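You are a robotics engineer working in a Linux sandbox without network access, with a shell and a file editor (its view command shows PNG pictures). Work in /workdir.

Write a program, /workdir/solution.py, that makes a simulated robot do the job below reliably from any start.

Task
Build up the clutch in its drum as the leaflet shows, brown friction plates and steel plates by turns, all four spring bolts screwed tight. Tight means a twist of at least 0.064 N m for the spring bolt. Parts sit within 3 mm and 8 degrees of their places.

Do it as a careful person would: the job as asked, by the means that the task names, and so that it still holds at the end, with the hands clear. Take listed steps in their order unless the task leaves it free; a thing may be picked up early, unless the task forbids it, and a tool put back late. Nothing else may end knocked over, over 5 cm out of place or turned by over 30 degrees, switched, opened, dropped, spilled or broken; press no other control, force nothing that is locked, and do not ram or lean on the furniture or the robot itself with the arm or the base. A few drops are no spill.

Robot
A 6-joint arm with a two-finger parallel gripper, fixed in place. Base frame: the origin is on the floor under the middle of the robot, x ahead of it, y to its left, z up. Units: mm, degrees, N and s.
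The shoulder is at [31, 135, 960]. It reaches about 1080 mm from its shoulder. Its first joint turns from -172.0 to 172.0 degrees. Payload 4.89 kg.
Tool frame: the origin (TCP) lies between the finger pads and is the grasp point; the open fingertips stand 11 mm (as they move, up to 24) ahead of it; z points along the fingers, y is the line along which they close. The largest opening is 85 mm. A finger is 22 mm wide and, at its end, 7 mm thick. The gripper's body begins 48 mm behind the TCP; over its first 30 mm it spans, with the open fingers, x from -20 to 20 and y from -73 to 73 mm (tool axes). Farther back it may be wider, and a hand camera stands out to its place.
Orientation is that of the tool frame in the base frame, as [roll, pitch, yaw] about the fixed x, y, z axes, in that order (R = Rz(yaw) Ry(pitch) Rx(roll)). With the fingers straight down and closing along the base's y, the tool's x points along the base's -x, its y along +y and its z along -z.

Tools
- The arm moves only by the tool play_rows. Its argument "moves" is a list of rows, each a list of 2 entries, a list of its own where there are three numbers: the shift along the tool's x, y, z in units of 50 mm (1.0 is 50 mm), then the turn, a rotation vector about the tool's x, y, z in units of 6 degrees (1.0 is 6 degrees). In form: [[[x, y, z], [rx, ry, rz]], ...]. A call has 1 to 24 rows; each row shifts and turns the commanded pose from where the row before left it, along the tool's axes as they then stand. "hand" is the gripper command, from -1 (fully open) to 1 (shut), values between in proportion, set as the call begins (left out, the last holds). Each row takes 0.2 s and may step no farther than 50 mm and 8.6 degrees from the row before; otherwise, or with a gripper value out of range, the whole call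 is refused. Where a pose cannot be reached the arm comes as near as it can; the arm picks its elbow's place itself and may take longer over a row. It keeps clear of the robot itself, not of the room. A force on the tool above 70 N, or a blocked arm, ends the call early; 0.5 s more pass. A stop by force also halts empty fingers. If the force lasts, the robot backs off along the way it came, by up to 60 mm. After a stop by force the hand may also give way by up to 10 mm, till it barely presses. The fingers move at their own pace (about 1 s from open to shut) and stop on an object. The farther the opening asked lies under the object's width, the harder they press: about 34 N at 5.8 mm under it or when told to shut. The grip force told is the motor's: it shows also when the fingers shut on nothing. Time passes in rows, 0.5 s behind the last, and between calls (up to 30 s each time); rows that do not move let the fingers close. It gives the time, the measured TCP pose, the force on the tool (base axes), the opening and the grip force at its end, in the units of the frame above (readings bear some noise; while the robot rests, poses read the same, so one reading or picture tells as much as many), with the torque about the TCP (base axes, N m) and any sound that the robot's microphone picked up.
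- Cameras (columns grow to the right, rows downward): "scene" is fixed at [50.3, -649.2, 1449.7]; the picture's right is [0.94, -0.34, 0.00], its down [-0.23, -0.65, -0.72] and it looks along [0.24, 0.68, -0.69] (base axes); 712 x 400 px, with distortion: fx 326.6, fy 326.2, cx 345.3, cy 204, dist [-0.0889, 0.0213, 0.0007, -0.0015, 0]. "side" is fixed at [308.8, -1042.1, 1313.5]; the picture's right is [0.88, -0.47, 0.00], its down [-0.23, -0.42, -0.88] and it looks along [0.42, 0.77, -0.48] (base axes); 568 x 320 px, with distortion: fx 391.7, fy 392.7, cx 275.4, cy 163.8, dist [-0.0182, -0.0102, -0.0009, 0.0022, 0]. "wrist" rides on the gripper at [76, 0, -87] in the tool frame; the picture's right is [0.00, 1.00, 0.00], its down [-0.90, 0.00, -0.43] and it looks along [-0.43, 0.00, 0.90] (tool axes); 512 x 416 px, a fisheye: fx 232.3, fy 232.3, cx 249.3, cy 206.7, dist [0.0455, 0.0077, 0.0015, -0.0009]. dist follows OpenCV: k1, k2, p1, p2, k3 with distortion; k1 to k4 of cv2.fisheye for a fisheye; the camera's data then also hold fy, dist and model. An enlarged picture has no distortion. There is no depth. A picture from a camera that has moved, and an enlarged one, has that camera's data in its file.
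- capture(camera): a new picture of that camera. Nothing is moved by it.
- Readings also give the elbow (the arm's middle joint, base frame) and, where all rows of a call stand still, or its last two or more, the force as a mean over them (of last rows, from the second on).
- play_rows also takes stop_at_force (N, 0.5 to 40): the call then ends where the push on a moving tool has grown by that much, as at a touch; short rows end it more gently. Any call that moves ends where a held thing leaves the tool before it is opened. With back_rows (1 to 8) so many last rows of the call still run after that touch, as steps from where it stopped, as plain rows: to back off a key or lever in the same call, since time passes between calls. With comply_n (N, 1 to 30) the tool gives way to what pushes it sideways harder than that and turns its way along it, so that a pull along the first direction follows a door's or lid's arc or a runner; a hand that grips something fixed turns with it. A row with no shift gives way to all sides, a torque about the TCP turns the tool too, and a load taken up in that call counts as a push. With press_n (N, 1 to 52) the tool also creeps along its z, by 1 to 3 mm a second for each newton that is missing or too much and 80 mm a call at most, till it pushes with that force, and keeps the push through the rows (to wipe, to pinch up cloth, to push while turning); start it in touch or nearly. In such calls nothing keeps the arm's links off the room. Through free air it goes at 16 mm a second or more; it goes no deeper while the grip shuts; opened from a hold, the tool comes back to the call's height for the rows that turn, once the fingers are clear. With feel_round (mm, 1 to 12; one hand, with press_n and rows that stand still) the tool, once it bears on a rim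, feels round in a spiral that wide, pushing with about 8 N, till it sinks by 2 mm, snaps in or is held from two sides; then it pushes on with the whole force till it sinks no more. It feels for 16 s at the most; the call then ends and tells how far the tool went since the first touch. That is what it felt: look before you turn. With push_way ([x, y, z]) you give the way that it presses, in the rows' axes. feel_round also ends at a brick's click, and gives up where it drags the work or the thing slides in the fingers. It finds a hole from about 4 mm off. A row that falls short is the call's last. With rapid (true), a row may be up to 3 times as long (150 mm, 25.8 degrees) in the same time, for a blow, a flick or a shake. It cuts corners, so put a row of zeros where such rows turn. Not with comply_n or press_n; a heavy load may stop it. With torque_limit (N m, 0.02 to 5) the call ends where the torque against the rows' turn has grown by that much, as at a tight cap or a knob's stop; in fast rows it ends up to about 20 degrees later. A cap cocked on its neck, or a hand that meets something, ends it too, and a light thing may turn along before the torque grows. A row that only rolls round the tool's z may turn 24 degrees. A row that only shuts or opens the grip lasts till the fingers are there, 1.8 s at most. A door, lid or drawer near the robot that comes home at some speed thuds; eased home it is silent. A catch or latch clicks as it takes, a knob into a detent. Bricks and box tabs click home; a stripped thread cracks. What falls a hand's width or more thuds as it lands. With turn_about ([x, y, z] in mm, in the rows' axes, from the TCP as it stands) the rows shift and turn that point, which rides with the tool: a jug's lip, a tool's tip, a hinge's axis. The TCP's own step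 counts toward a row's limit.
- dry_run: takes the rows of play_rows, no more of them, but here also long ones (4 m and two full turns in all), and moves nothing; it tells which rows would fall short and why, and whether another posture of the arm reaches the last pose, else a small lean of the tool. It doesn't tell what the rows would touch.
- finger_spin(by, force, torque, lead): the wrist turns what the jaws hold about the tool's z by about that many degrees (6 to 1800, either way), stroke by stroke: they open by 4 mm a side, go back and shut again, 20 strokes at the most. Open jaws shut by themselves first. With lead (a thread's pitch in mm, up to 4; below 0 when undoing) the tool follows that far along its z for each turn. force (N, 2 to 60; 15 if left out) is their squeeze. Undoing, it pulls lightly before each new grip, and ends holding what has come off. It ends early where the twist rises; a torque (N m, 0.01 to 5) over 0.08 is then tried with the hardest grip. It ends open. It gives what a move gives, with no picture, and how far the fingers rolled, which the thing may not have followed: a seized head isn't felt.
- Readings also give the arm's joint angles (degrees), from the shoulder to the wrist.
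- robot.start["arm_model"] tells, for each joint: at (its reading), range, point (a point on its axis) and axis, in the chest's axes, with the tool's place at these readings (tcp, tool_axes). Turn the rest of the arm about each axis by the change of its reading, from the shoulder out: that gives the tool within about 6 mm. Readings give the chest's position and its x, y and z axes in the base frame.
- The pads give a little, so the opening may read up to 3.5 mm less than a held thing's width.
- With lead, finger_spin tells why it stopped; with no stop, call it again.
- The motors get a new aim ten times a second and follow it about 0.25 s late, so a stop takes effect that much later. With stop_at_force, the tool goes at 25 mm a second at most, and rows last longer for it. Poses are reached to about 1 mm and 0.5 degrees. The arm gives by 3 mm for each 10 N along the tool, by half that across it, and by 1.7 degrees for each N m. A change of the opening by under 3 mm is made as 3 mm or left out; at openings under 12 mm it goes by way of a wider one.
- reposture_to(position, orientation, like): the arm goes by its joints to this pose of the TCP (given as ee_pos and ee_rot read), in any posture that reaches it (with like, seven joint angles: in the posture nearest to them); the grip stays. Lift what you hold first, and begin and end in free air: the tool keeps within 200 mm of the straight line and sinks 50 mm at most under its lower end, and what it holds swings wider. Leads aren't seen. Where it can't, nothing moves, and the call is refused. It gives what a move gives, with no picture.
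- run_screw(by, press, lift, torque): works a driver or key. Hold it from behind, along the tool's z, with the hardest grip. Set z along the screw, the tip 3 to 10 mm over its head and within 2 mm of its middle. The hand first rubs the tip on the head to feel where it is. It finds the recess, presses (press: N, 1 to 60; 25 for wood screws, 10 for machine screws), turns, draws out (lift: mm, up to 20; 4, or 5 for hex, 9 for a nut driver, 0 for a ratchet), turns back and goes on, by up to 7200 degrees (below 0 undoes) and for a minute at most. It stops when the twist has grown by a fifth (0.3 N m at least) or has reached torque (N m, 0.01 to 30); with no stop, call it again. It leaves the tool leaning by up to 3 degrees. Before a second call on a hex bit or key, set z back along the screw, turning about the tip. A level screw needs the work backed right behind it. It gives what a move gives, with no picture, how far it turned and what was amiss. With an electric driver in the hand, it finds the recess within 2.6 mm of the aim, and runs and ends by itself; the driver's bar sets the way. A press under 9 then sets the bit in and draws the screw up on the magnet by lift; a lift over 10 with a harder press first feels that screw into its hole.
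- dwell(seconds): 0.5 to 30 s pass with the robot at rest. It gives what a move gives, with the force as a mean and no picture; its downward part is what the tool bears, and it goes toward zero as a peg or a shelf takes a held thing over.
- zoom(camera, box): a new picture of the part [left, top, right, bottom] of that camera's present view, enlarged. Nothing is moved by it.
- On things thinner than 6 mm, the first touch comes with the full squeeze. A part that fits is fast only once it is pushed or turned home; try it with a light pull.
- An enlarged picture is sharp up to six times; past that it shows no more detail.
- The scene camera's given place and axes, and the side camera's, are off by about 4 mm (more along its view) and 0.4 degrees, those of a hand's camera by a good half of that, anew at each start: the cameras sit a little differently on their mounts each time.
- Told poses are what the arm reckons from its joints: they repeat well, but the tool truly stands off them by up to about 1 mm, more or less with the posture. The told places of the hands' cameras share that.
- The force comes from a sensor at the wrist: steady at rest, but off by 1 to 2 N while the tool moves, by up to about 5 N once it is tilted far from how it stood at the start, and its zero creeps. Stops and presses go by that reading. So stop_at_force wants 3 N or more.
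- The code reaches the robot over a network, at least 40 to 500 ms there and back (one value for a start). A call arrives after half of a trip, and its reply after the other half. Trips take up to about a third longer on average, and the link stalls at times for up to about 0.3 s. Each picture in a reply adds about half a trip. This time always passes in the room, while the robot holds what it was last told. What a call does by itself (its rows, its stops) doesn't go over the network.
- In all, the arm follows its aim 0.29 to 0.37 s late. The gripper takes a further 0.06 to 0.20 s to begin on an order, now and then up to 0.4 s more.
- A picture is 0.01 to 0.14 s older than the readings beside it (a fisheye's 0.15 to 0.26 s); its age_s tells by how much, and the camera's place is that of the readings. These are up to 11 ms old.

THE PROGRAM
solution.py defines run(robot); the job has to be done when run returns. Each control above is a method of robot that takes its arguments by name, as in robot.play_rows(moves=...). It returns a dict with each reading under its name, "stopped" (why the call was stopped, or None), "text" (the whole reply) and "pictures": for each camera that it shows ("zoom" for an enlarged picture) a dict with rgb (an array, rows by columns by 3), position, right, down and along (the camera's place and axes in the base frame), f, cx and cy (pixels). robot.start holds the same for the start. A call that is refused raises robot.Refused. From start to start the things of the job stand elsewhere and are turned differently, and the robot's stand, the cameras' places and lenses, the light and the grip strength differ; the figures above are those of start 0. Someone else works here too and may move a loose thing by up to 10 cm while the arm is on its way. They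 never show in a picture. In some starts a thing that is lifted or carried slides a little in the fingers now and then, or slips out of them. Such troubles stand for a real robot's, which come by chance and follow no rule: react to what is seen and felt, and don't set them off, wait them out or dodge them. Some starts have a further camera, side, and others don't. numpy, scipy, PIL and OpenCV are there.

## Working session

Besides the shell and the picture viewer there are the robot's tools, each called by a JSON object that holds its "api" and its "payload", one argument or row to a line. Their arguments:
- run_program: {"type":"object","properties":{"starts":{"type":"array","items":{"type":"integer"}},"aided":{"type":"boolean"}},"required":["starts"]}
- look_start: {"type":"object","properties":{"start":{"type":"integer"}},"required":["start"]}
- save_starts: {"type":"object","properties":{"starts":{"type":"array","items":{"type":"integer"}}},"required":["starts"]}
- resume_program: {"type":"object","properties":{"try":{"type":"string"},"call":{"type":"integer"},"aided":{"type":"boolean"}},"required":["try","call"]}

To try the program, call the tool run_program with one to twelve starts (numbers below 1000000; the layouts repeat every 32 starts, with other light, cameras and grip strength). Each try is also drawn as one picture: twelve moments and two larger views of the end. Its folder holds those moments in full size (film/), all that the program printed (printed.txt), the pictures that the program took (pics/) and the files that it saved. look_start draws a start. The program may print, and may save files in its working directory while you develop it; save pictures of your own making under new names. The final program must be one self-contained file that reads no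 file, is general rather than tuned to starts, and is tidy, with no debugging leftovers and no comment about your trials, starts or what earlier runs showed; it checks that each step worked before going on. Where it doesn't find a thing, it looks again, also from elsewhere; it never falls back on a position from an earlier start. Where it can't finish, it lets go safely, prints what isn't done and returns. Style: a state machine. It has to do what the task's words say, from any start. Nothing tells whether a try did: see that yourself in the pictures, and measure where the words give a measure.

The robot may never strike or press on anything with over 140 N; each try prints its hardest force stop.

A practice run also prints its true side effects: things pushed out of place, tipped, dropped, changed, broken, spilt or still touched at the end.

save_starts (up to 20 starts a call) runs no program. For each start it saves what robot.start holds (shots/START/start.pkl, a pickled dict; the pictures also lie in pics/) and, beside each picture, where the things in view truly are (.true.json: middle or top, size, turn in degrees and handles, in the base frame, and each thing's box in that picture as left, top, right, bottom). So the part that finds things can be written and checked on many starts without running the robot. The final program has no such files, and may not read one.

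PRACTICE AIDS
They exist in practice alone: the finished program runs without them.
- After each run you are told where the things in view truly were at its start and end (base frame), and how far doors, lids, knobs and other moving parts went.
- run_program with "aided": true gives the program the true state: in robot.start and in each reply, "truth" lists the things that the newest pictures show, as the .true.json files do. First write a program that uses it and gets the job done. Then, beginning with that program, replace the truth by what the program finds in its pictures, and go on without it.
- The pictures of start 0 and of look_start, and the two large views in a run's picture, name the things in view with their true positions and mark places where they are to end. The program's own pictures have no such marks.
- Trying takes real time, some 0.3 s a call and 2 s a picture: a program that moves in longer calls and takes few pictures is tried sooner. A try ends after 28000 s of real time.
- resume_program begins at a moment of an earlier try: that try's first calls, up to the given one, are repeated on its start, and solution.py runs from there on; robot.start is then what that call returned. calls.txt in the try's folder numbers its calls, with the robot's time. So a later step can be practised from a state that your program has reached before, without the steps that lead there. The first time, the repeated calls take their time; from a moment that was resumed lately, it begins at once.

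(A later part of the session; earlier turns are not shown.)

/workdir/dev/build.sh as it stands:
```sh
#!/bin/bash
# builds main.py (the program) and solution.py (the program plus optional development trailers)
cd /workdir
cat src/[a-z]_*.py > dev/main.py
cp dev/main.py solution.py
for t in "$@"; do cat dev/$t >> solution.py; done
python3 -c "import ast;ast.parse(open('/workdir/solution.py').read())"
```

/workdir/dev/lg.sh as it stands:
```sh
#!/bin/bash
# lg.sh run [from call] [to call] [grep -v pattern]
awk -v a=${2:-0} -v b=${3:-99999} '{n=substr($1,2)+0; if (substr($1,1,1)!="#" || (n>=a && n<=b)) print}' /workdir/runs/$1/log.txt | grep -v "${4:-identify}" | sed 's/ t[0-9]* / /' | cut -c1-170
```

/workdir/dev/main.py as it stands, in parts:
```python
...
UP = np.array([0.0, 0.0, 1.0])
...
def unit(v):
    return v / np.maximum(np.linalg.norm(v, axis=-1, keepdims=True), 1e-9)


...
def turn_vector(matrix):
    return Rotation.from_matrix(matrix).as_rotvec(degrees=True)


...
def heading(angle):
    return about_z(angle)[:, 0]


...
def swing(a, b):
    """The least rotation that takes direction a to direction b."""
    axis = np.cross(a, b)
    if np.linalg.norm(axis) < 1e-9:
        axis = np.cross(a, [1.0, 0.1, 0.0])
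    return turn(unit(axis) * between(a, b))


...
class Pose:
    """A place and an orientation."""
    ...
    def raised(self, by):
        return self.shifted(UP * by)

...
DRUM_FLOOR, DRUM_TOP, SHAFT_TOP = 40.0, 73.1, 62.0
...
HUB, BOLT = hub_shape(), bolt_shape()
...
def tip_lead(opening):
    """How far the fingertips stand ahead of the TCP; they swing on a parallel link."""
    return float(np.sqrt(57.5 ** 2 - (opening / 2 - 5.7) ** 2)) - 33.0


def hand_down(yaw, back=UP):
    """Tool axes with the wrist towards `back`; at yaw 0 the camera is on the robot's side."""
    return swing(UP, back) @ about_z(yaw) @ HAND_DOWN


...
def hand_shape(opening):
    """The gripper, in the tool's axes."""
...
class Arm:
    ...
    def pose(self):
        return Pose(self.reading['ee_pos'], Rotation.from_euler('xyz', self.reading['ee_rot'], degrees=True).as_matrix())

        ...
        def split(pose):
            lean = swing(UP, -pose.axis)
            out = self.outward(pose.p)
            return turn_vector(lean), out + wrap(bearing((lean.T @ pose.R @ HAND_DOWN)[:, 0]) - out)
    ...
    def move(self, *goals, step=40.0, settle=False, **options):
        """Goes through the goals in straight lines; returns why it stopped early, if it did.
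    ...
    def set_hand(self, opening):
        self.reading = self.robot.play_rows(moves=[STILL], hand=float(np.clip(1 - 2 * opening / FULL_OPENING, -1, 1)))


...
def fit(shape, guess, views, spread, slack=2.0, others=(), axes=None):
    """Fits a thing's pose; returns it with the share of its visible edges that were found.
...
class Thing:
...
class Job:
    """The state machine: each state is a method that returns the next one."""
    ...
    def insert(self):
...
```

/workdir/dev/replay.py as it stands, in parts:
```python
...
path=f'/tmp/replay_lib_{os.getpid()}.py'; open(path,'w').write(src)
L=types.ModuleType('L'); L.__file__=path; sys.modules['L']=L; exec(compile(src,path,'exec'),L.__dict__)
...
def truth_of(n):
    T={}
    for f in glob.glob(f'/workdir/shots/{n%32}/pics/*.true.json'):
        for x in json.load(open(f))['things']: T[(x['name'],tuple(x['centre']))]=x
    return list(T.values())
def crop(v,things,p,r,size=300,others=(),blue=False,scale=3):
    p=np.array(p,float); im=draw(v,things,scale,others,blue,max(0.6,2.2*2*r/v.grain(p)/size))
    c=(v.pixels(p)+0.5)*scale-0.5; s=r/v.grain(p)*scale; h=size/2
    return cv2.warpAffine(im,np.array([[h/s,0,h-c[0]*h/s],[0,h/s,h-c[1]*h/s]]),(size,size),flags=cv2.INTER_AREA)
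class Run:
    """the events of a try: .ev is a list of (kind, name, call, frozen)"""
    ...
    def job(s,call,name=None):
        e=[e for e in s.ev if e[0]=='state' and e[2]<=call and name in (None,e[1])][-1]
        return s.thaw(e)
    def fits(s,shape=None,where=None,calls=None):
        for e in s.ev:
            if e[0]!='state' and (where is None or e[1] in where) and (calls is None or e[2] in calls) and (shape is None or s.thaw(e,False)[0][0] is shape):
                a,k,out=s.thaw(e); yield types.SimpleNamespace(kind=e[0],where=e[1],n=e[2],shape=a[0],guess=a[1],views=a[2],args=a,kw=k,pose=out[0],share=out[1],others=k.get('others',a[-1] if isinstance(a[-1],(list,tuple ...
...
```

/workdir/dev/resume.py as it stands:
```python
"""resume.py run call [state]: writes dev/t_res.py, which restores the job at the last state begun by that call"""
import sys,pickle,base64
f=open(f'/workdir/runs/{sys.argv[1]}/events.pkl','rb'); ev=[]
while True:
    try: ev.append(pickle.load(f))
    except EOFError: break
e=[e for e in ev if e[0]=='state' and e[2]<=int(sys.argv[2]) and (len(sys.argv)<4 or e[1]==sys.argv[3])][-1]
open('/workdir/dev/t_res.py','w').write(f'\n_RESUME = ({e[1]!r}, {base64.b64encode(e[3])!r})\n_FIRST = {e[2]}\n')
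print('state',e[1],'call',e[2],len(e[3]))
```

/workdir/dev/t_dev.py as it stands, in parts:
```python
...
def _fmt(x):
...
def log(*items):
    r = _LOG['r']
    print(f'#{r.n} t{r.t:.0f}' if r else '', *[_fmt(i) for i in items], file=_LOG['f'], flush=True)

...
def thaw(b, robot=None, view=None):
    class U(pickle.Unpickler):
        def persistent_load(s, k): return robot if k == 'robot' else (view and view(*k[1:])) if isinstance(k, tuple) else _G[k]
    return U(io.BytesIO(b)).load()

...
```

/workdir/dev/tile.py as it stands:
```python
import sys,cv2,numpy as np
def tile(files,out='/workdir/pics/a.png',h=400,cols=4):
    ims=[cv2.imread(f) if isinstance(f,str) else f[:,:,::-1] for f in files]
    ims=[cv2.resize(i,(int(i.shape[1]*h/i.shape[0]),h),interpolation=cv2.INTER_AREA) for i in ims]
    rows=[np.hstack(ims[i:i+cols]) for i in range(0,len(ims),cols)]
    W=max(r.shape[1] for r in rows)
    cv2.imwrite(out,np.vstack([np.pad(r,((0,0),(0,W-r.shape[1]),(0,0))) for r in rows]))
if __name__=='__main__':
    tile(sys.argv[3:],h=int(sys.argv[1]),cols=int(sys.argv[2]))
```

View /workdir/pics/a.png

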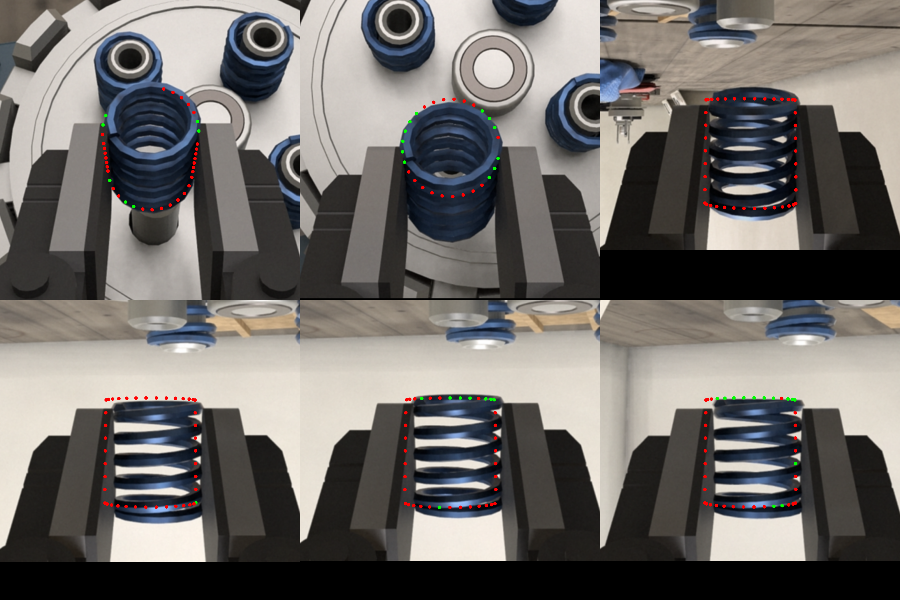

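```bash
cd /workdir; dev/lg.sh 016_start41 30 120 'identify\|down True' | cut -c1-110 | sed -n '1,7p;26,38p'; grep "identify.*kit" runs/016_start41/log.txt | cut -c1-130; echo; dev/lg.sh 016_start106 95 200 'identify\|hub\|gripped\|down False' | cut -c1-120 | head -36
```

```text
#34 survey {}
#34 choose <washer [559.5 113.1 757.7] y0 t2.0> False 1.19
#37 locate <washer [559.5 113.6 758.0] y0 t0.3> [-0.1 0.5 0.3] 1.00
#37 grasp lean 0.33 entry 47 cost 0.00 
#42 choose <washer [559.5 113.6 758.0] y0 t0.3> False 1.05
#45 locate <washer [559.6 113.7 757.8] y0 t0.2> [0.2 0.1 -0.2] 1.00
#45 grasp lean 0.19 entry 47 cost 0.00 
#98 choose <washer [559.7 113.7 757.6] y0 t0.5> False 1.49
#101 locate <washer [559.7 113.3 757.6] y0 t0.5> [-0.0 -0.4 0.0] 1.00
#101 grasp lean 0.48 entry 47 cost 0.00 
#106 choose <washer [559.7 113.3 757.6] y0 t0.5> False 1.49
#109 locate <washer [559.8 113.5 757.6] y0 t0.5> [0.0 0.2 -0.0] 1.00
#109 grasp lean 0.54 entry 47 cost 0.00 
#113 down False 0.44 [-0.3 -0.4 0.4]
#114 gripped 38.00 23.50
#115 carry 0.00 [769.6 134.7 782.4]
#117 held washer [1.2 -1.2 0.9] [0.2 -0.1 0.0] 1.00
#117 place [-0.1 -0.3 -0.0] 0.81
#119 insert False -0.02 [-0.0 0.3 -0.0] [0.0 0.0 0.1]
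  File "solution.py", line 1845, in run
#30 t65 identify [604.6 67.7 751.7] <kit [604.7 68.3 752.4] y0 t0.7> 0.66 2

#101 verify friction [-0.5 0.3 0.7] 0.30 -0.12 0.64
#101 choose <steel [928.7 -385.2 757.8] y7 t0.6> False 5.15
#104 locate <steel [929.1 -384.8 757.3] y7 t0.1> [0.4 0.4 -0.4] 0.99
#104 grasp lean 8.12 entry 61.80 cost 3.60 
#110 carry 0.56 [919.1 -164.7 809.5]
#112 held steel [-0.2 -0.4 0.1] [0.0 0.7 -1.7] 0.07
#112 slid [0.0 0.4 -3.0] [0.6 23.9 0.5] 0.24
#112 dropped None P[917.3 -164.2 856.8][0.5 171.9 -0.6]
#120 choose <steel [928.6 -383.1 757.5] y8 t0.5> False 5.34
#123 locate <steel [929.2 -382.9 757.3] y8 t0.1> [0.5 0.2 -0.2] 0.99
#123 grasp lean 8.11 entry 61.80 cost 3.60 
#129 carry 0.57 [919.1 -164.7 809.4]
#131 held steel [0.7 0.7 -0.4] [-2.4 0.6 -0.9] 0.08
#131 slid [-0.3 0.8 -2.7] [-1.0 24.0 -0.6] 0.24
#131 dropped None P[916.9 -163.9 856.3][-0.8 171.4 -0.8]
#139 choose <steel [928.7 -382.0 757.4] y8 t0.3> False 5.53
#142 locate <steel [929.1 -381.7 757.5] y8 t0.1> [0.4 0.3 0.1] 0.99
#142 grasp lean 8.11 entry 61.80 cost 3.60 
#148 carry 0.56 [919.1 -164.7 808.5]
#150 held steel [-0.1 1.7 0.0] [-1.6 -0.2 0.6] 0.08
#150 slid [-0.3 0.6 -3.5] [-0.6 22.8 -0.5] 0.21
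#150 dropped None P[917.5 -164.7 858.8][-0.5 172.2 0.5]
#158 choose <steel [927.6 -380.8 757.2] y9 t0.3> False 4.89
#161 locate <steel [927.9 -380.5 757.2] y9 t0.1> [0.2 0.3 -0.0] 0.99
#161 grasp lean 8.11 entry 61.80 cost 3.60 
#167 carry 0.54 [919.1 -164.7 809.0]
#169 held steel [-0.8 -0.5 0.1] [0.3 -1.0 -1.1] 0.06
#169 slid [0.3 0.4 -3.4] [0.8 24.1 0.3] 0.22
#169 dropped None P[916.4 -164.3 857.7][-0.3 172.2 -0.4]
#177 choose <steel [927.3 -380.2 757.1] y9 t0.2> False 5.35
#180 locate <steel [927.7 -379.7 757.1] y9 t0.1> [0.4 0.5 -0.0] 1.00
#180 grasp lean 8.09 entry 61.80 cost 3.60 
#186 carry 0.56 [919.1 -164.7 808.9]
#188 held steel [1.4 0.2 -1.2] [-2.0 1.9 0.7] 0.10
#188 slid [0.2 0.4 -4.4] [0.5 22.9 -0.7] 0.23
#188 dropped None P[915.6 -164.3 858.3][-0.7 171.8 0.1]
```

```bash
cd /workdir; cat > /tmp/w.py <<'EOF'
import sys; sys.path.insert(0,'/workdir/dev')
from replay import *
ims=[]
R=Run('016_start41')
for c in (37,109):
    f=list(R.fits(L.WASHER,['locate'],[c]))[0]; j=R.job(c,'grasp')
    print('closing',j.grip.closing, (j.part.pose@j.grip.tool).R[:,1].round(2))
    ims.append(crop(f.views[-1],[L.Thing(L.WASHER,f.pose)],f.pose.p,34,330))
R=Run('016_start106'); j=R.job(104,'grasp')
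print([L._fmt(t) for t in j.bench.loose if t.shape in (L.STEEL,L.PRESSURE)], 'closing', (j.part.pose@j.grip.tool).R[:,1].round(2))
f=list(R.fits(L.STEEL,['locate'],[104]))[0]
ims.append(crop(f.views[-1],[L.Thing(L.STEEL,f.pose)]+[t for t in j.bench.loose if t.shape is L.PRESSURE],f.pose.p,75,330))
for i in range(105,112):
    n,k,r=R.rec[i]; print(i,n,k.get('hand'),r['ee_pos'],r['opening'],r['ft_force'],r['stopped'])
R=Run('016_start37'); j=R.job(80,'grasp')
for i in range(78,86):
    n,k,r=R.rec[i]; print(i,n,k.get('hand'),r['ee_pos'],r['opening'],r['ft_force'],r['stopped'])
cv2.imwrite('/workdir/pics/a.png',np.hstack(ims)[...,::-1])
EOF
python3 /tmp/w.py;  dev/lg.sh 016_start37 74 110 | cut -c1-120
```

```text
closing 270 [ 1.  0. -0.]
closing 270 [1. 0. 0.]
['<pressure [821.3 -401.2 768.2] y58 t1.4>', '<steel [768.6 -535.2 757.8] y5 t0.5>', '<steel [929.1 -384.8 757.3] y7 t0.1>', '<steel [928.7 -535.4 757.5] y21 t0.4>'] closing [-0.12  0.99 -0.  ]
105 play_rows -0.4541176470588235 [917.0, -386.9, 842.1] 60.3 [0.2, -0.2, 0.1] None
106 play_rows None [922.0, -386.1, 809.0] 60.3 [0.1, -0.2, -0.1] None
107 play_rows None [924.4, -385.3, 790.8] 60.3 [0.2, -0.2, 0.2] None
108 play_rows None [927.1, -384.8, 772.6] 60.3 [0.0, -0.3, 0.5] None
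109 play_rows -0.6941176470588235 [927.1, -384.9, 772.2] 72.5 [-0.2, -0.1, -0.5] None
110 play_rows None [927.2, -384.9, 794.9] 72.5 [-0.2, -0.4, -0.3] None
111 play_rows None [917.3, -164.2, 856.8] 72.5 [0.1, -0.7, 0.2] None
#75 verify hub [0.4 -0.5 -0.0] 0.04 0.12 0.86
#75 choose <friction [921.7 224.6 759.5] y15 t0.4> False 2.01
#78 locate <friction [921.5 224.4 760.1] y15 t0.6> [-0.2 -0.2 0.6] 0.76
#78 grasp lean 0.56 entry 64.30 cost 0.00 
#82 down False -0.48 [-0.0 -0.1 -0.5]
#83 gripped 78.50 0.30
#84 carry 0.11 [919.0 -165.1 807.6]
#86 held friction [0.2 -0.0 0.3] [0.1 1.0 0.2] 0.08
#86 slid [8.0 -0.3 10.0] [1.3 -18.1 0.6] 0.12
#86 dropped None P[921.3 -165.0 856.8][14.6 178.9 -1.0]
#94 choose <friction [762.5 238.6 759.6] y25 t0.6> False 2.04
#97 locate <friction [762.4 238.7 759.3] y25 t0.2> [-0.1 0.2 -0.3] 0.75
#97 grasp lean 0.15 entry 68.30 cost 2.00 
#101 down False 0.09 [0.2 -0.7 0.1]
#102 gripped 77.50 0.00
#103 carry 0.00 [919.0 -165.1 808.4]
#105 held friction [0.6 -0.2 -1.2] [0.1 -0.1 0.3] 0.67
#105 place [-0.0 -0.1 -0.2] 0.81
#107 insert False 0.54 [-0.2 -0.2 0.5] [-1.1 -0.1 1.3]
  File "solution.py", line 1845, in run
    _run(_LOG['r'])
    ~~~~^^^^^^^^^^^
  File "solution.py", line 1745, in run
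    job.work(job.find_drum)
    ~~~~~~~~^^^^^^^^^^^^^^^
  File "solution.py", line 1180, in work
    state = state()
  File "solution.py", line 1829, in g
    return f(self)
  File "solution.py", line 1424, in search
    self.search_clutch(shape)
    ~~~~~~~~~~~~~~~~~~^^^^^^^
  File "solution.py", line 1438, in search_clutch
                  ~~~~~~~~^^^^^^^^^^^^^^^^^^^^^^^^^^^^^^^^^^^^^^^^^^^^^^^^^^^^^^^^^^^^^^^^^^^^^^^^^^^^^^^^^^^^^^^^^
  File "solution.py", line 1819, in g
    try: out = f(*a, **k)
               ~^^^^^^^^^
    return best_fit(shape, turns, places, views, step, spread, others)
  File "solution.py", line 833, in best_fit
    for _, pose in search(shape, turns, places, views, 0.6 * step, others)[:3]:
                   ~~~~~~^^^^^^^^^^^^^^^^^^^^^^^^^^^^^^^^^^^^^^^^^^^^^^^^^
  File "solution.py", line 782, in search
    scores += view.agreement(shape, edges[:, :3] + (places - centre)[:, None], edges[:, 3:6], blur).sum(1)
              ~~~~~~~~~~~~~~^^^^^^^^^^^^^^^^^^^^^^^^^^^^^^^^^^^^^^^^^^^^^^^^^^^^^^^^^^^^^^^^^^^^^^^
  File "solution.py", line 670, in agreement
    field = self.sample(self.fields[key], pixels)
  File "solution.py", line 626, in sample
    values = cv2.remap(image, flat, None, cv2.INTER_LINEAR if smooth else cv2.INTER_NEAREST)
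cv2.error: OpenCV(4.12.0) /io/opencv/modules/imgproc/src/imgwarp.cpp:1713: error: (-215:Assertion failed) dst.cols < SHR

Traceback (most recent call last):
  File "/tmp/w.py", line 17, in <module>
    n,k,r=R.rec[i]; print(i,n,k.get('hand'),r['ee_pos'],r['opening'],r['ft_force'],r['stopped'])
                                            ~^^^^^^^^^^
KeyError: 'ee_pos'
```

View /workdir/pics/a.png

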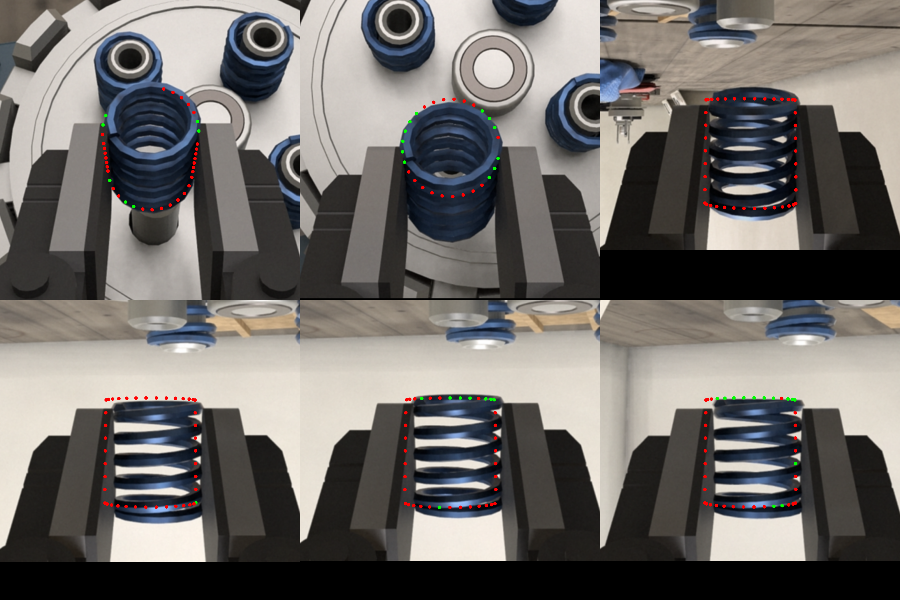

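```bash
cd /workdir; cat > /tmp/w.py <<'EOF'
import sys; sys.path.insert(0,'/workdir/dev')
from replay import *
ims=[]
R=Run('016_start41')
for c in (37,):
    f=list(R.fits(L.WASHER,['locate'],[c]))[0]; j=R.job(c,'grasp')
    ims.append(crop(f.views[-1],[L.Thing(L.WASHER,f.pose)],f.pose.p,34,330))
for i in list(range(38,43))+list(range(110,115)):
    n,k,r=R.rec[i]
    if 'ee_pos' in r: print(i,n,k.get('hand'),r['ee_pos'],r['opening'],r['ft_force'],r['ft_torque'],(r['stopped'] or '')[:30])
R=Run('016_start106'); j=R.job(104,'grasp')
f=list(R.fits(L.STEEL,['locate'],[104]))[0]
ims.append(crop(f.views[-1],[L.Thing(L.STEEL,f.pose)]+[t for t in j.bench.loose if t.shape is L.PRESSURE],f.pose.p,75,330))
R=Run('016_start37'); j=R.job(80,'grasp')
f=list(R.fits(L.FRICTION,['locate'],[78]))[0]
ims.append(crop(f.views[-1],[L.Thing(L.FRICTION,f.pose)],f.pose.p,75,330))
print('closing', (j.part.pose@j.grip.tool).R[:,1].round(2), j.grip.closing)
for i in range(79,86):
    n,k,r=R.rec[i]
    if 'ee_pos' in r: print(i,n,k.get('hand'),r['ee_pos'],r['opening'],r['ft_force'],r['stopped'],r.get('sound'))
cv2.imwrite('/workdir/pics/a.png',np.hstack(ims)[...,::-1])
EOF
python3 /tmp/w.py;  grep "^#9[0-4].*identify.*<fric" runs/016_start37/log.txt | cut -c1-120
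```

```text
38 play_rows -0.10588235294117654 [560.2, 110.4, 846.5] 47.2 [-0.2, -0.6, -0.2] [0.1, -0.03, 0.01] 
39 play_rows None [559.4, 113.4, 813.2] 47.2 [0.0, -0.1, 0.4] [0.01, 0.01, 0.01] 
40 play_rows None [559.6, 113.3, 795.3] 47.2 [-0.2, -0.3, 0.0] [0.06, -0.03, 0.02] 
41 play_rows None [559.8, 113.2, 782.1] 47.2 [-0.8, -0.5, 1.3] [0.09, -0.09, 0.01] stopped in row 7: the force on
42 play_rows None [559.5, 113.3, 847.1] 47.2 [-0.1, -0.5, 0.0] [0.08, -0.01, 0.0] 
110 play_rows -0.10588235294117654 [559.5, 113.6, 846.6] 47.5 [0.2, -0.2, -0.6] [0.03, 0.05, 0.0] 
111 play_rows None [560.0, 113.9, 813.2] 47.2 [-0.2, -0.1, 0.3] [0.03, -0.04, 0.02] 
112 play_rows None [560.2, 114.3, 795.5] 47.2 [-0.1, -0.3, 0.0] [0.05, -0.01, 0.01] 
113 play_rows None [559.5, 113.3, 777.5] 47.2 [-1.8, -0.2, 2.0] [0.07, -0.06, 0.01] 
114 play_rows 0.2941176470588235 [559.6, 113.3, 777.6] 38.0 [-0.6, -0.2, 2.9] [0.05, 0.0, 0.0] 
closing [-0.09  1.    0.01] 350
79 play_rows -0.5129411764705882 [921.6, 224.0, 839.9] 64.1 [0.1, -0.3, 0.6] None None
80 play_rows None [921.2, 223.5, 807.7] 64.1 [0.0, 0.4, 0.9] None None
81 play_rows None [921.9, 223.9, 789.1] 64.1 [-0.6, -0.4, -0.2] None None
82 play_rows None [921.5, 224.2, 770.8] 64.1 [-0.2, -0.3, -0.3] None None
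83 play_rows -0.8352941176470587 [921.7, 224.1, 772.8] 78.5 [-0.6, 0.1, 3.7] None None
84 play_rows None [921.5, 224.1, 792.4] 78.0 [-0.6, -0.1, -0.1] None None
85 play_rows None [921.3, -165.0, 856.8] 78.0 [-0.8, 0.0, 0.4] None None
#94 t202 identify [921.5 224.4 758.6] <friction [921.9 223.4 759.0] y15 t0.4> 0.88 2
```

View /workdir/pics/a.png

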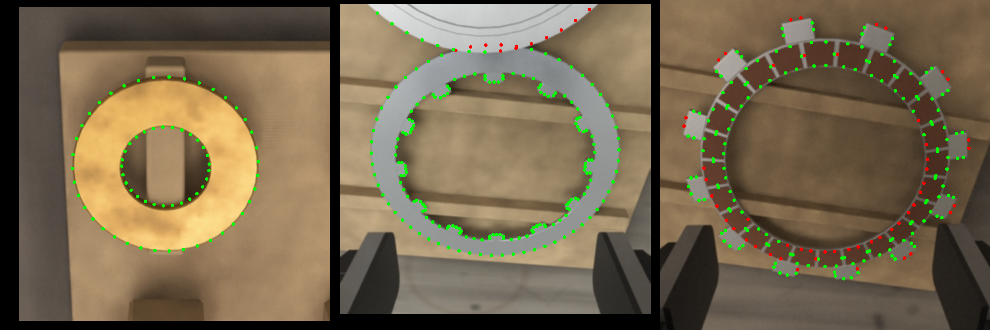

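```bash
cd /workdir; cat > /tmp/w.py <<'EOF'
import sys; sys.path.insert(0,'/workdir/dev')
from replay import *
rows=[]
for run in sorted(glob.glob('/workdir/runs/016_*')):
    run=run.split('/')[-1]; R=Run(run); out=[]
    for e in R.ev:
        if e[0]=='state' and e[1]=='grasp':
            j=R.thaw(e,False)
            if not j.grip.inside: continue
            i=e[2]+1
            while not(R.rec[i][1].get('hand') is not None and i>e[2]+2): i+=1
            a,b=R.rec[i-1][2],R.rec[i][2]
            tool=L.Pose(a['ee_pos'],L.Rotation.from_euler('xyz',a['ee_rot'],degrees=True).as_matrix())
            low=tool(L.hand_shape(round(j.grip.width)).corners)[:,2].min()
            out.append(f"{j.part.shape.name[0]}{757-low:.1f}/{b['ee_pos'][2]-a['ee_pos'][2]:.1f}/{b['ft_force'][2]-a['ft_force'][2]:.0f}")
    print(run[4:],' '.join(out))
EOF
python3 /tmp/w.py
cat > dev/t_exp.py <<'EOF'

def _exp(self):
    arm, drum = self.arm, self.bench.drum.pose
    way = drum.yaw + 195
    for opening in (47, 20):
        arm.set_hand(opening)
        for d in (3, 7, 11, 14, 17, 20, 23, 27, 32, 37):
            def at(t): return Pose(drum.p + (64.8 + arm.opening / 2 + t) * heading(way) + UP * (DRUM_TOP - d + tip_lead(arm.opening)), hand_down(way + 90))
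            if d == 3: arm.move(arm.aim.raised(60), at(35).raised(110), settle=True)
            arm.move(at(12 + d * 0.55), settle=True)
            s = arm.move(at(3), step=1, stop_at_force=3)
            log('probe', opening, d, (arm.pose.p - at(0).p) @ heading(way), (arm.pose.p - at(0).p)[2], arm.force, bool(s))
            arm.move(at(14 + d * 0.55))
        arm.move(arm.aim.raised(60))
Job.choose = _exp
EOF
python3 dev/resume.py 016_start32 40 choose; dev/build.sh t_dev.py t_res.py t_exp.py
```

```text
start106 f0.9/-0.1/-0 s3.3/-0.4/-1 s3.4/-0.2/-1 s2.7/0.2/-1 s3.0/-0.3/-1 s2.9/-0.5/-1 s2.4/-0.3/-1 s3.0/-0.4/-1 s3.3/-0.3/-1 s2.6/-0.4/-1 s3.1/-0.4/-1 s2.4/-0.8/-1 s2.9/-0.3/-1
start32 f3.0/0.1/0 s3.1/-0.2/-0 f2.7/-0.2/-1 s4.3/-0.2/-0 f2.6/-0.2/-0 s4.0/-0.2/-0 f2.4/-0.1/-0
start34 f2.8/0.1/1 s2.5/-0.3/-1 f1.2/-0.2/-0 s2.4/-0.2/-1 f1.2/-0.1/-0 s3.0/-0.2/-1 f1.4/-0.2/-0
start37 f2.0/2.0/4 f1.6/0.0/0 s2.7/-0.2/-1 f1.6/-1.2/-0 s3.2/-0.3/-1 f1.6/-1.0/-3 s3.0/-1.1/-1 f1.2/0.1/-0
start41 f2.6/0.0/-0 s3.0/-0.2/-1 f2.5/-0.2/-1 s3.9/-0.4/-2 f2.5/-0.2/-1 s2.8/-0.2/-1 f2.4/-0.1/-0
start44 f1.7/0.9/2 f2.4/-0.1/-1 s3.7/-0.2/-1 f1.5/-0.9/-0 s3.2/-0.2/-1 f2.6/-0.2/-1 s3.5/-0.2/-1 f2.2/-1.2/-2
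start47 f1.6/0.0/-0 s2.5/-0.4/-1 f1.4/0.1/-0 s2.4/-0.3/-1 f2.5/-0.1/-1 s2.6/-0.2/-1 f2.2/-0.2/-5
start70 f1.5/-0.2/-0 s2.8/-0.3/-0 f1.3/-0.1/-0 s2.4/-0.2/-0 f1.9/-0.2/-0 s2.7/-0.3/-1 f1.2/-0.1/-0
start71 f1.5/-0.1/-0 s2.8/-0.2/-0 f2.0/-0.1/-1 s3.1/-0.2/-0 f1.8/-0.1/-1 s2.9/-0.2/-0 f1.5/-0.1/0
start72 f2.7/0.2/0 s2.8/-0.3/-0 f2.1/-0.1/-0 s2.9/-0.2/-0 f2.1/-1.1/-3 s2.9/-0.1/-1 f2.3/-0.3/-1
state choose call 34 7077
```

{"api": "resume_program", "payload": {
  "try": "016_start32",
  "call": 34
}}

```text
start 32: the program ran to its end; ended at 235 s after 66 calls; force stops 0; side effects: none; picture: runs/017_start32/film.png
truly, at the start (base frame, mm): bronze thrust washer middle [610.0, -236.0, 758.0], turned -90.0 degrees; clutch hub middle [626.0, -127.0, 765.0], turned -94.0 degrees; brown friction plate middle [692.0, 204.0, 759.0], turned -98.0 degrees; steel plate middle [826.0, -452.0, 758.0], turned -85.0 degrees; brown friction plate middle [669.0, 56.0, 759.0], turned -88.0 degrees; steel plate middle [821.0, -602.0, 758.0], turned -71.0 degrees; brown friction plate middle [850.0, 180.0, 759.0], turned -78.0 degrees; steel plate middle [661.0, -597.0, 758.0], turned -57.0 degrees; brown friction plate middle [828.0, 32.0, 759.0], turned -68.0 degrees; pressure plate middle [792.0, -446.0, 769.0], turned 18.0 degrees; blue clutch spring middle [719.0, -252.0, 760.0], turned 173.0 degrees; blue clutch spring middle [759.0, -274.0, 759.0], turned 72.0 degrees; blue clutch spring middle [813.0, -329.0, 751.0], turned 178.0 degrees; blue clutch spring middle [655.0, -326.0, 760.0], turned -90.0 degrees; spring bolt middle [655.0, -236.0, 765.0], turned -90.0 degrees; spring bolt middle [655.0, -281.0, 765.0], turned -90.0 degrees
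truly, at the end (base frame, mm): bronze thrust washer middle [610.0, -236.0, 758.0], turned -90.0 degrees; clutch hub middle [626.0, -127.0, 765.0], turned -94.0 degrees; brown friction plate middle [692.0, 204.0, 759.0], turned -98.0 degrees; steel plate middle [826.0, -452.0, 758.0], turned -85.0 degrees; brown friction plate middle [669.0, 56.0, 759.0], turned -88.0 degrees; steel plate middle [821.0, -602.0, 758.0], turned -71.0 degrees; brown friction plate middle [850.0, 180.0, 759.0], turned -78.0 degrees; steel plate middle [661.0, -597.0, 758.0], turned -57.0 degrees; brown friction plate middle [828.0, 32.0, 759.0], turned -68.0 degrees; pressure plate middle [792.0, -446.0, 769.0], turned 18.0 degrees; blue clutch spring middle [719.0, -252.0, 760.0], turned 173.0 degrees; blue clutch spring middle [759.0, -274.0, 759.0], turned 72.0 degrees; blue clutch spring middle [813.0, -329.0, 751.0], turned 178.0 degrees; blue clutch spring middle [655.0, -326.0, 760.0], turned -90.0 degrees; spring bolt middle [655.0, -236.0, 765.0], turned -90.0 degrees; spring bolt middle [655.0, -281.0, 765.0], turned -90.0 degrees
```

```bash
cd /workdir; cut -c1-100 runs/017_start32/log.txt | head -30
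```

```text
#4 t102 probe 47 3 5.78 -0.37 [-2.2 -0.2 1.0] True
#7 t108 probe 47 7 11.61 0.33 [-2.1 0.0 0.0] True
#10 t113 probe 47 11 12.67 -0.17 [-1.6 0.0 0.5] True
#13 t119 probe 47 14 12.91 -0.37 [-2.5 -0.3 0.4] True
#16 t125 probe 47 17 12.98 -0.27 [-2.7 -0.3 0.5] True
#19 t132 probe 47 20 12.86 -0.37 [-1.9 -0.6 1.0] True
#22 t138 probe 47 23 13.11 0.43 [-2.0 -0.2 0.8] True
#25 t146 probe 47 27 12.98 -0.27 [-1.7 -0.2 0.0] True
#28 t153 probe 47 32 13.61 -0.27 [-2.0 -0.1 0.4] True
#31 t161 probe 47 37 14.04 -0.07 [-1.5 -0.4 0.3] True
#37 t173 probe 20 3 6.18 -0.27 [-2.2 -0.3 0.5] True
#40 t178 probe 20 7 11.56 -0.07 [-2.4 0.0 0.7] True
#43 t184 probe 20 11 12.68 -0.47 [-2.1 -0.2 1.2] True
#46 t190 probe 20 14 12.89 -0.47 [-3.1 -0.3 1.1] True
#49 t196 probe 20 17 13.10 -0.07 [-1.7 0.1 0.6] True
#52 t202 probe 20 20 12.92 -0.47 [-2.1 -0.4 1.2] True
#55 t209 probe 20 23 13.30 -0.27 [-1.8 -0.2 0.7] True
#58 t216 probe 20 27 13.14 -0.27 [-2.0 0.0 0.6] True
#61 t224 probe 20 32 13.47 0.13 [-2.2 -0.1 0.2] True
#64 t232 probe 20 37 14.03 0.13 [-2.1 -0.2 0.6] True
#66 t235 cpu 0.65
```

```bash
cd /workdir; cat > /tmp/w.py <<'EOF'
import sys; sys.path.insert(0,'/workdir/dev')
from replay import *
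for run,a,b in (('016_start41',353,361),('016_start70',48,55)):
    R=Run(run)
    for i in range(a,b):
        n,k,r=R.rec[i]
        if 'ee_pos' in r: print(i,r['time_s'],len(k.get('moves',[])),k.get('hand') and round(k['hand'],2),r['ee_pos'],r['opening'],r['grasp_force'],r['ft_force'],(r['stopped'] or '')[:40],r.get('sound'))
EOF
python3 /tmp/w.py; dev/lg.sh 016_start41 320 358 | cut -c1-110 | head -20; dev/lg.sh 016_start70 40 66 | cut -c1-110 | head -12
```

```text
353 666.8 4 None [651.1, 68.1, 818.5] 28.1 0.0 [0.0, -0.6, 0.7]  None
354 669.0 7 None [650.4, 68.9, 799.6] 28.1 0.0 [0.1, -0.6, 0.6]  None
355 671.1 7 None [651.8, 68.7, 781.2] 28.1 0.0 [0.1, -0.3, 0.2]  None
356 672.7 1 0.65 [651.8, 68.7, 781.3] 18.8 17.3 [0.2, -0.3, 0.5]  None
357 674.1 3 None [651.7, 68.6, 803.0] 18.8 16.6 [0.0, -0.4, -0.6]  None
358 675.7 12 None [678.3, 81.6, 877.5] 15.2 0.1 [0.5, 0.0, -0.3] stopped in row 4: the held thing left th None
359 676.9 2 None [678.3, 81.6, 877.5] 15.2 0.1 [-0.1, -0.4, 0.5]  None
360 678.5 1 0.41 [678.3, 81.6, 877.5] 25.1 0.1 [0.0, -0.1, 0.6]  None
48 105.0 5 None [561.1, -236.5, 814.3] 43.2 0.0 [-0.3, 0.0, 0.6]  None
49 107.1 7 None [560.8, -237.0, 796.1] 43.2 0.0 [0.2, -0.5, 0.4]  None
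50 109.2 7 None [560.6, -237.2, 777.6] 43.2 0.0 [-0.2, -0.2, 0.5]  None
51 111.6 1 0.29 [560.6, -237.2, 777.7] 37.2 20.0 [0.7, 0.0, 0.7]  None
52 113.0 3 None [560.7, -237.1, 799.8] 32.1 1.2 [0.5, 0.1, -0.2]  None
53 113.5 12 None [560.6, -237.3, 801.6] 30.3 0.0 [0.1, 0.4, -0.2] stopped in row 1: the held thing left th None
54 114.7 2 None [560.6, -237.3, 801.7] 30.3 0.0 [-0.1, 0.3, 0.0]  None
#324 verify pressure [0.4 0.0 0.1] 0.09 -0.13 0.89
#324 hub 90.10 0.88
#324 choose <spring [604.6 23.3 758.9] y4 t1.0> False 0.05
#329 locate <spring [605.5 23.7 759.3] y5 t0.4> [0.9 0.3 0.4] 1.00
#329 grasp lean 0.42 entry 28 cost 0.00 
#333 down False 0.07 [0.2 0.7 0.1]
#334 gripped 17.50 17.40
#335 carry 0.35 [751.2 153.0 809.7]
#337 held spring [0.3 -1.0 0.6] [0.0 -0.7 -0.0] 0.72
#337 place [-0.2 0.0 0.0] 0.96
#339 insert False 0.53 [0.0 -0.1 0.5] [-0.2 0.4 0.5]
#346 verify spring [-0.5 -0.0 -0.7] 0.66 -0.10 1.00
#346 hub 90.13 0.72
#346 choose <spring [649.8 68.5 758.9] y9 t1.3> False 0.05
#351 locate <spring [650.8 68.4 758.8] y9 t0.5> [1.0 -0.1 -0.1] 1.00
#351 grasp lean 0.48 entry 28 cost 0.00 
#355 down False -0.51 [0.9 0.2 -0.5]
#356 gripped 18.80 17.30
#357 carry 0.46 [751.2 116.3 809.7]
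#358 STOPPED stopped in row 4: the held thing left the tool; the commanded pose is now the measured one
#43 choose <washer [560.2 -237.3 758.7] y-0 t1.1> False 1.41
#46 locate <washer [560.6 -236.9 758.3] y0 t0.4> [0.4 0.3 -0.4] 1.00
#46 grasp lean 0.44 entry 43 cost 2.00 
#50 down False -0.61 [-0.1 -0.3 -0.6]
#51 gripped 37.20 20.00
#52 carry 0.03 [770.5 -215.6 783.6]
#53 STOPPED stopped in row 1: the held thing left the tool; the commanded pose is now the measured one
#53 dropped stopped in row 1: the held thing left the tool; the commanded pose is now the measured one P[560.6
#61 choose <washer [526.2 -236.7 743.4] y-0 t2.0> False 34.02
#64 locate <washer [525.3 -236.3 747.6] y-0 t6.7> [-0.9 0.3 4.2] 0.98
#64 grasp lean 6.71 entry 47 cost 0.00 
  File "solution.py", line 1845, in run
```

```bash
cd /workdir; cat > /tmp/w.py <<'EOF'
import sys; sys.path.insert(0,'/workdir/dev')
from replay import *
print(sorted({t['tilt'] for n in range(16) for t in truth_of(n) if 'bolt' in t['name']}))
ims=[]; res=[]
for run in ('016_start32','016_start34','016_start37','016_start47','016_start70','016_start71'):
    R=Run(run)
    for f in R.fits(L.BOLT,['measure_held']):
        j=R.job(f.n,'carry')
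        if j.part.pose.tilt>8 or j.grip.width>13: continue
        up=j.arm.pose.R.T@L.UP; up[1]=0; up=L.unit(up); v=f.views[0]; ax=v.tool.R
        mid=f.guess(L.BOLT.middle); Rg=L.swing(f.guess.axis,ax@up)@f.guess.R
        g=L.Pose(mid-Rg@L.BOLT.middle,Rg)
        a,sa=L.fit(L.BOLT,g,[v],[0.7,0.4,0.7,0.5,3,6],1.5,f.args[5],ax)
        b,sb=L.fit(L.BOLT,g,[v],[0.7,0.4,0.7,0.1,0.1,6],1.5,f.args[5],ax)
        res.append([*((a.p-g.p)@ax),(L.turn_vector(a.R@g.R.T)@ax)[1],sa,*((b.p-g.p)@ax),sb,(L.turn_vector(b.R@g.R.T)@ax)[2]])
        if len(ims)<3: ims.append(crop(v,[L.Thing(L.BOLT,b)],b(L.UP*15),17,400,f.args[5]))
res=np.array(res); print(len(res),res.mean(0).round(2),res.std(0).round(2))
cv2.imwrite('/workdir/pics/a.png',np.hstack(ims)[...,::-1])
EOF
python3 /tmp/w.py
```

```text
[0, 114]
21 [ 0.5   0.1  -0.01  2.54  0.64 -0.19  0.12 -0.08  0.62 -0.01] [1.04 0.45 0.37 2.36 0.06 0.51 0.43 0.35 0.05 2.6 ]
```

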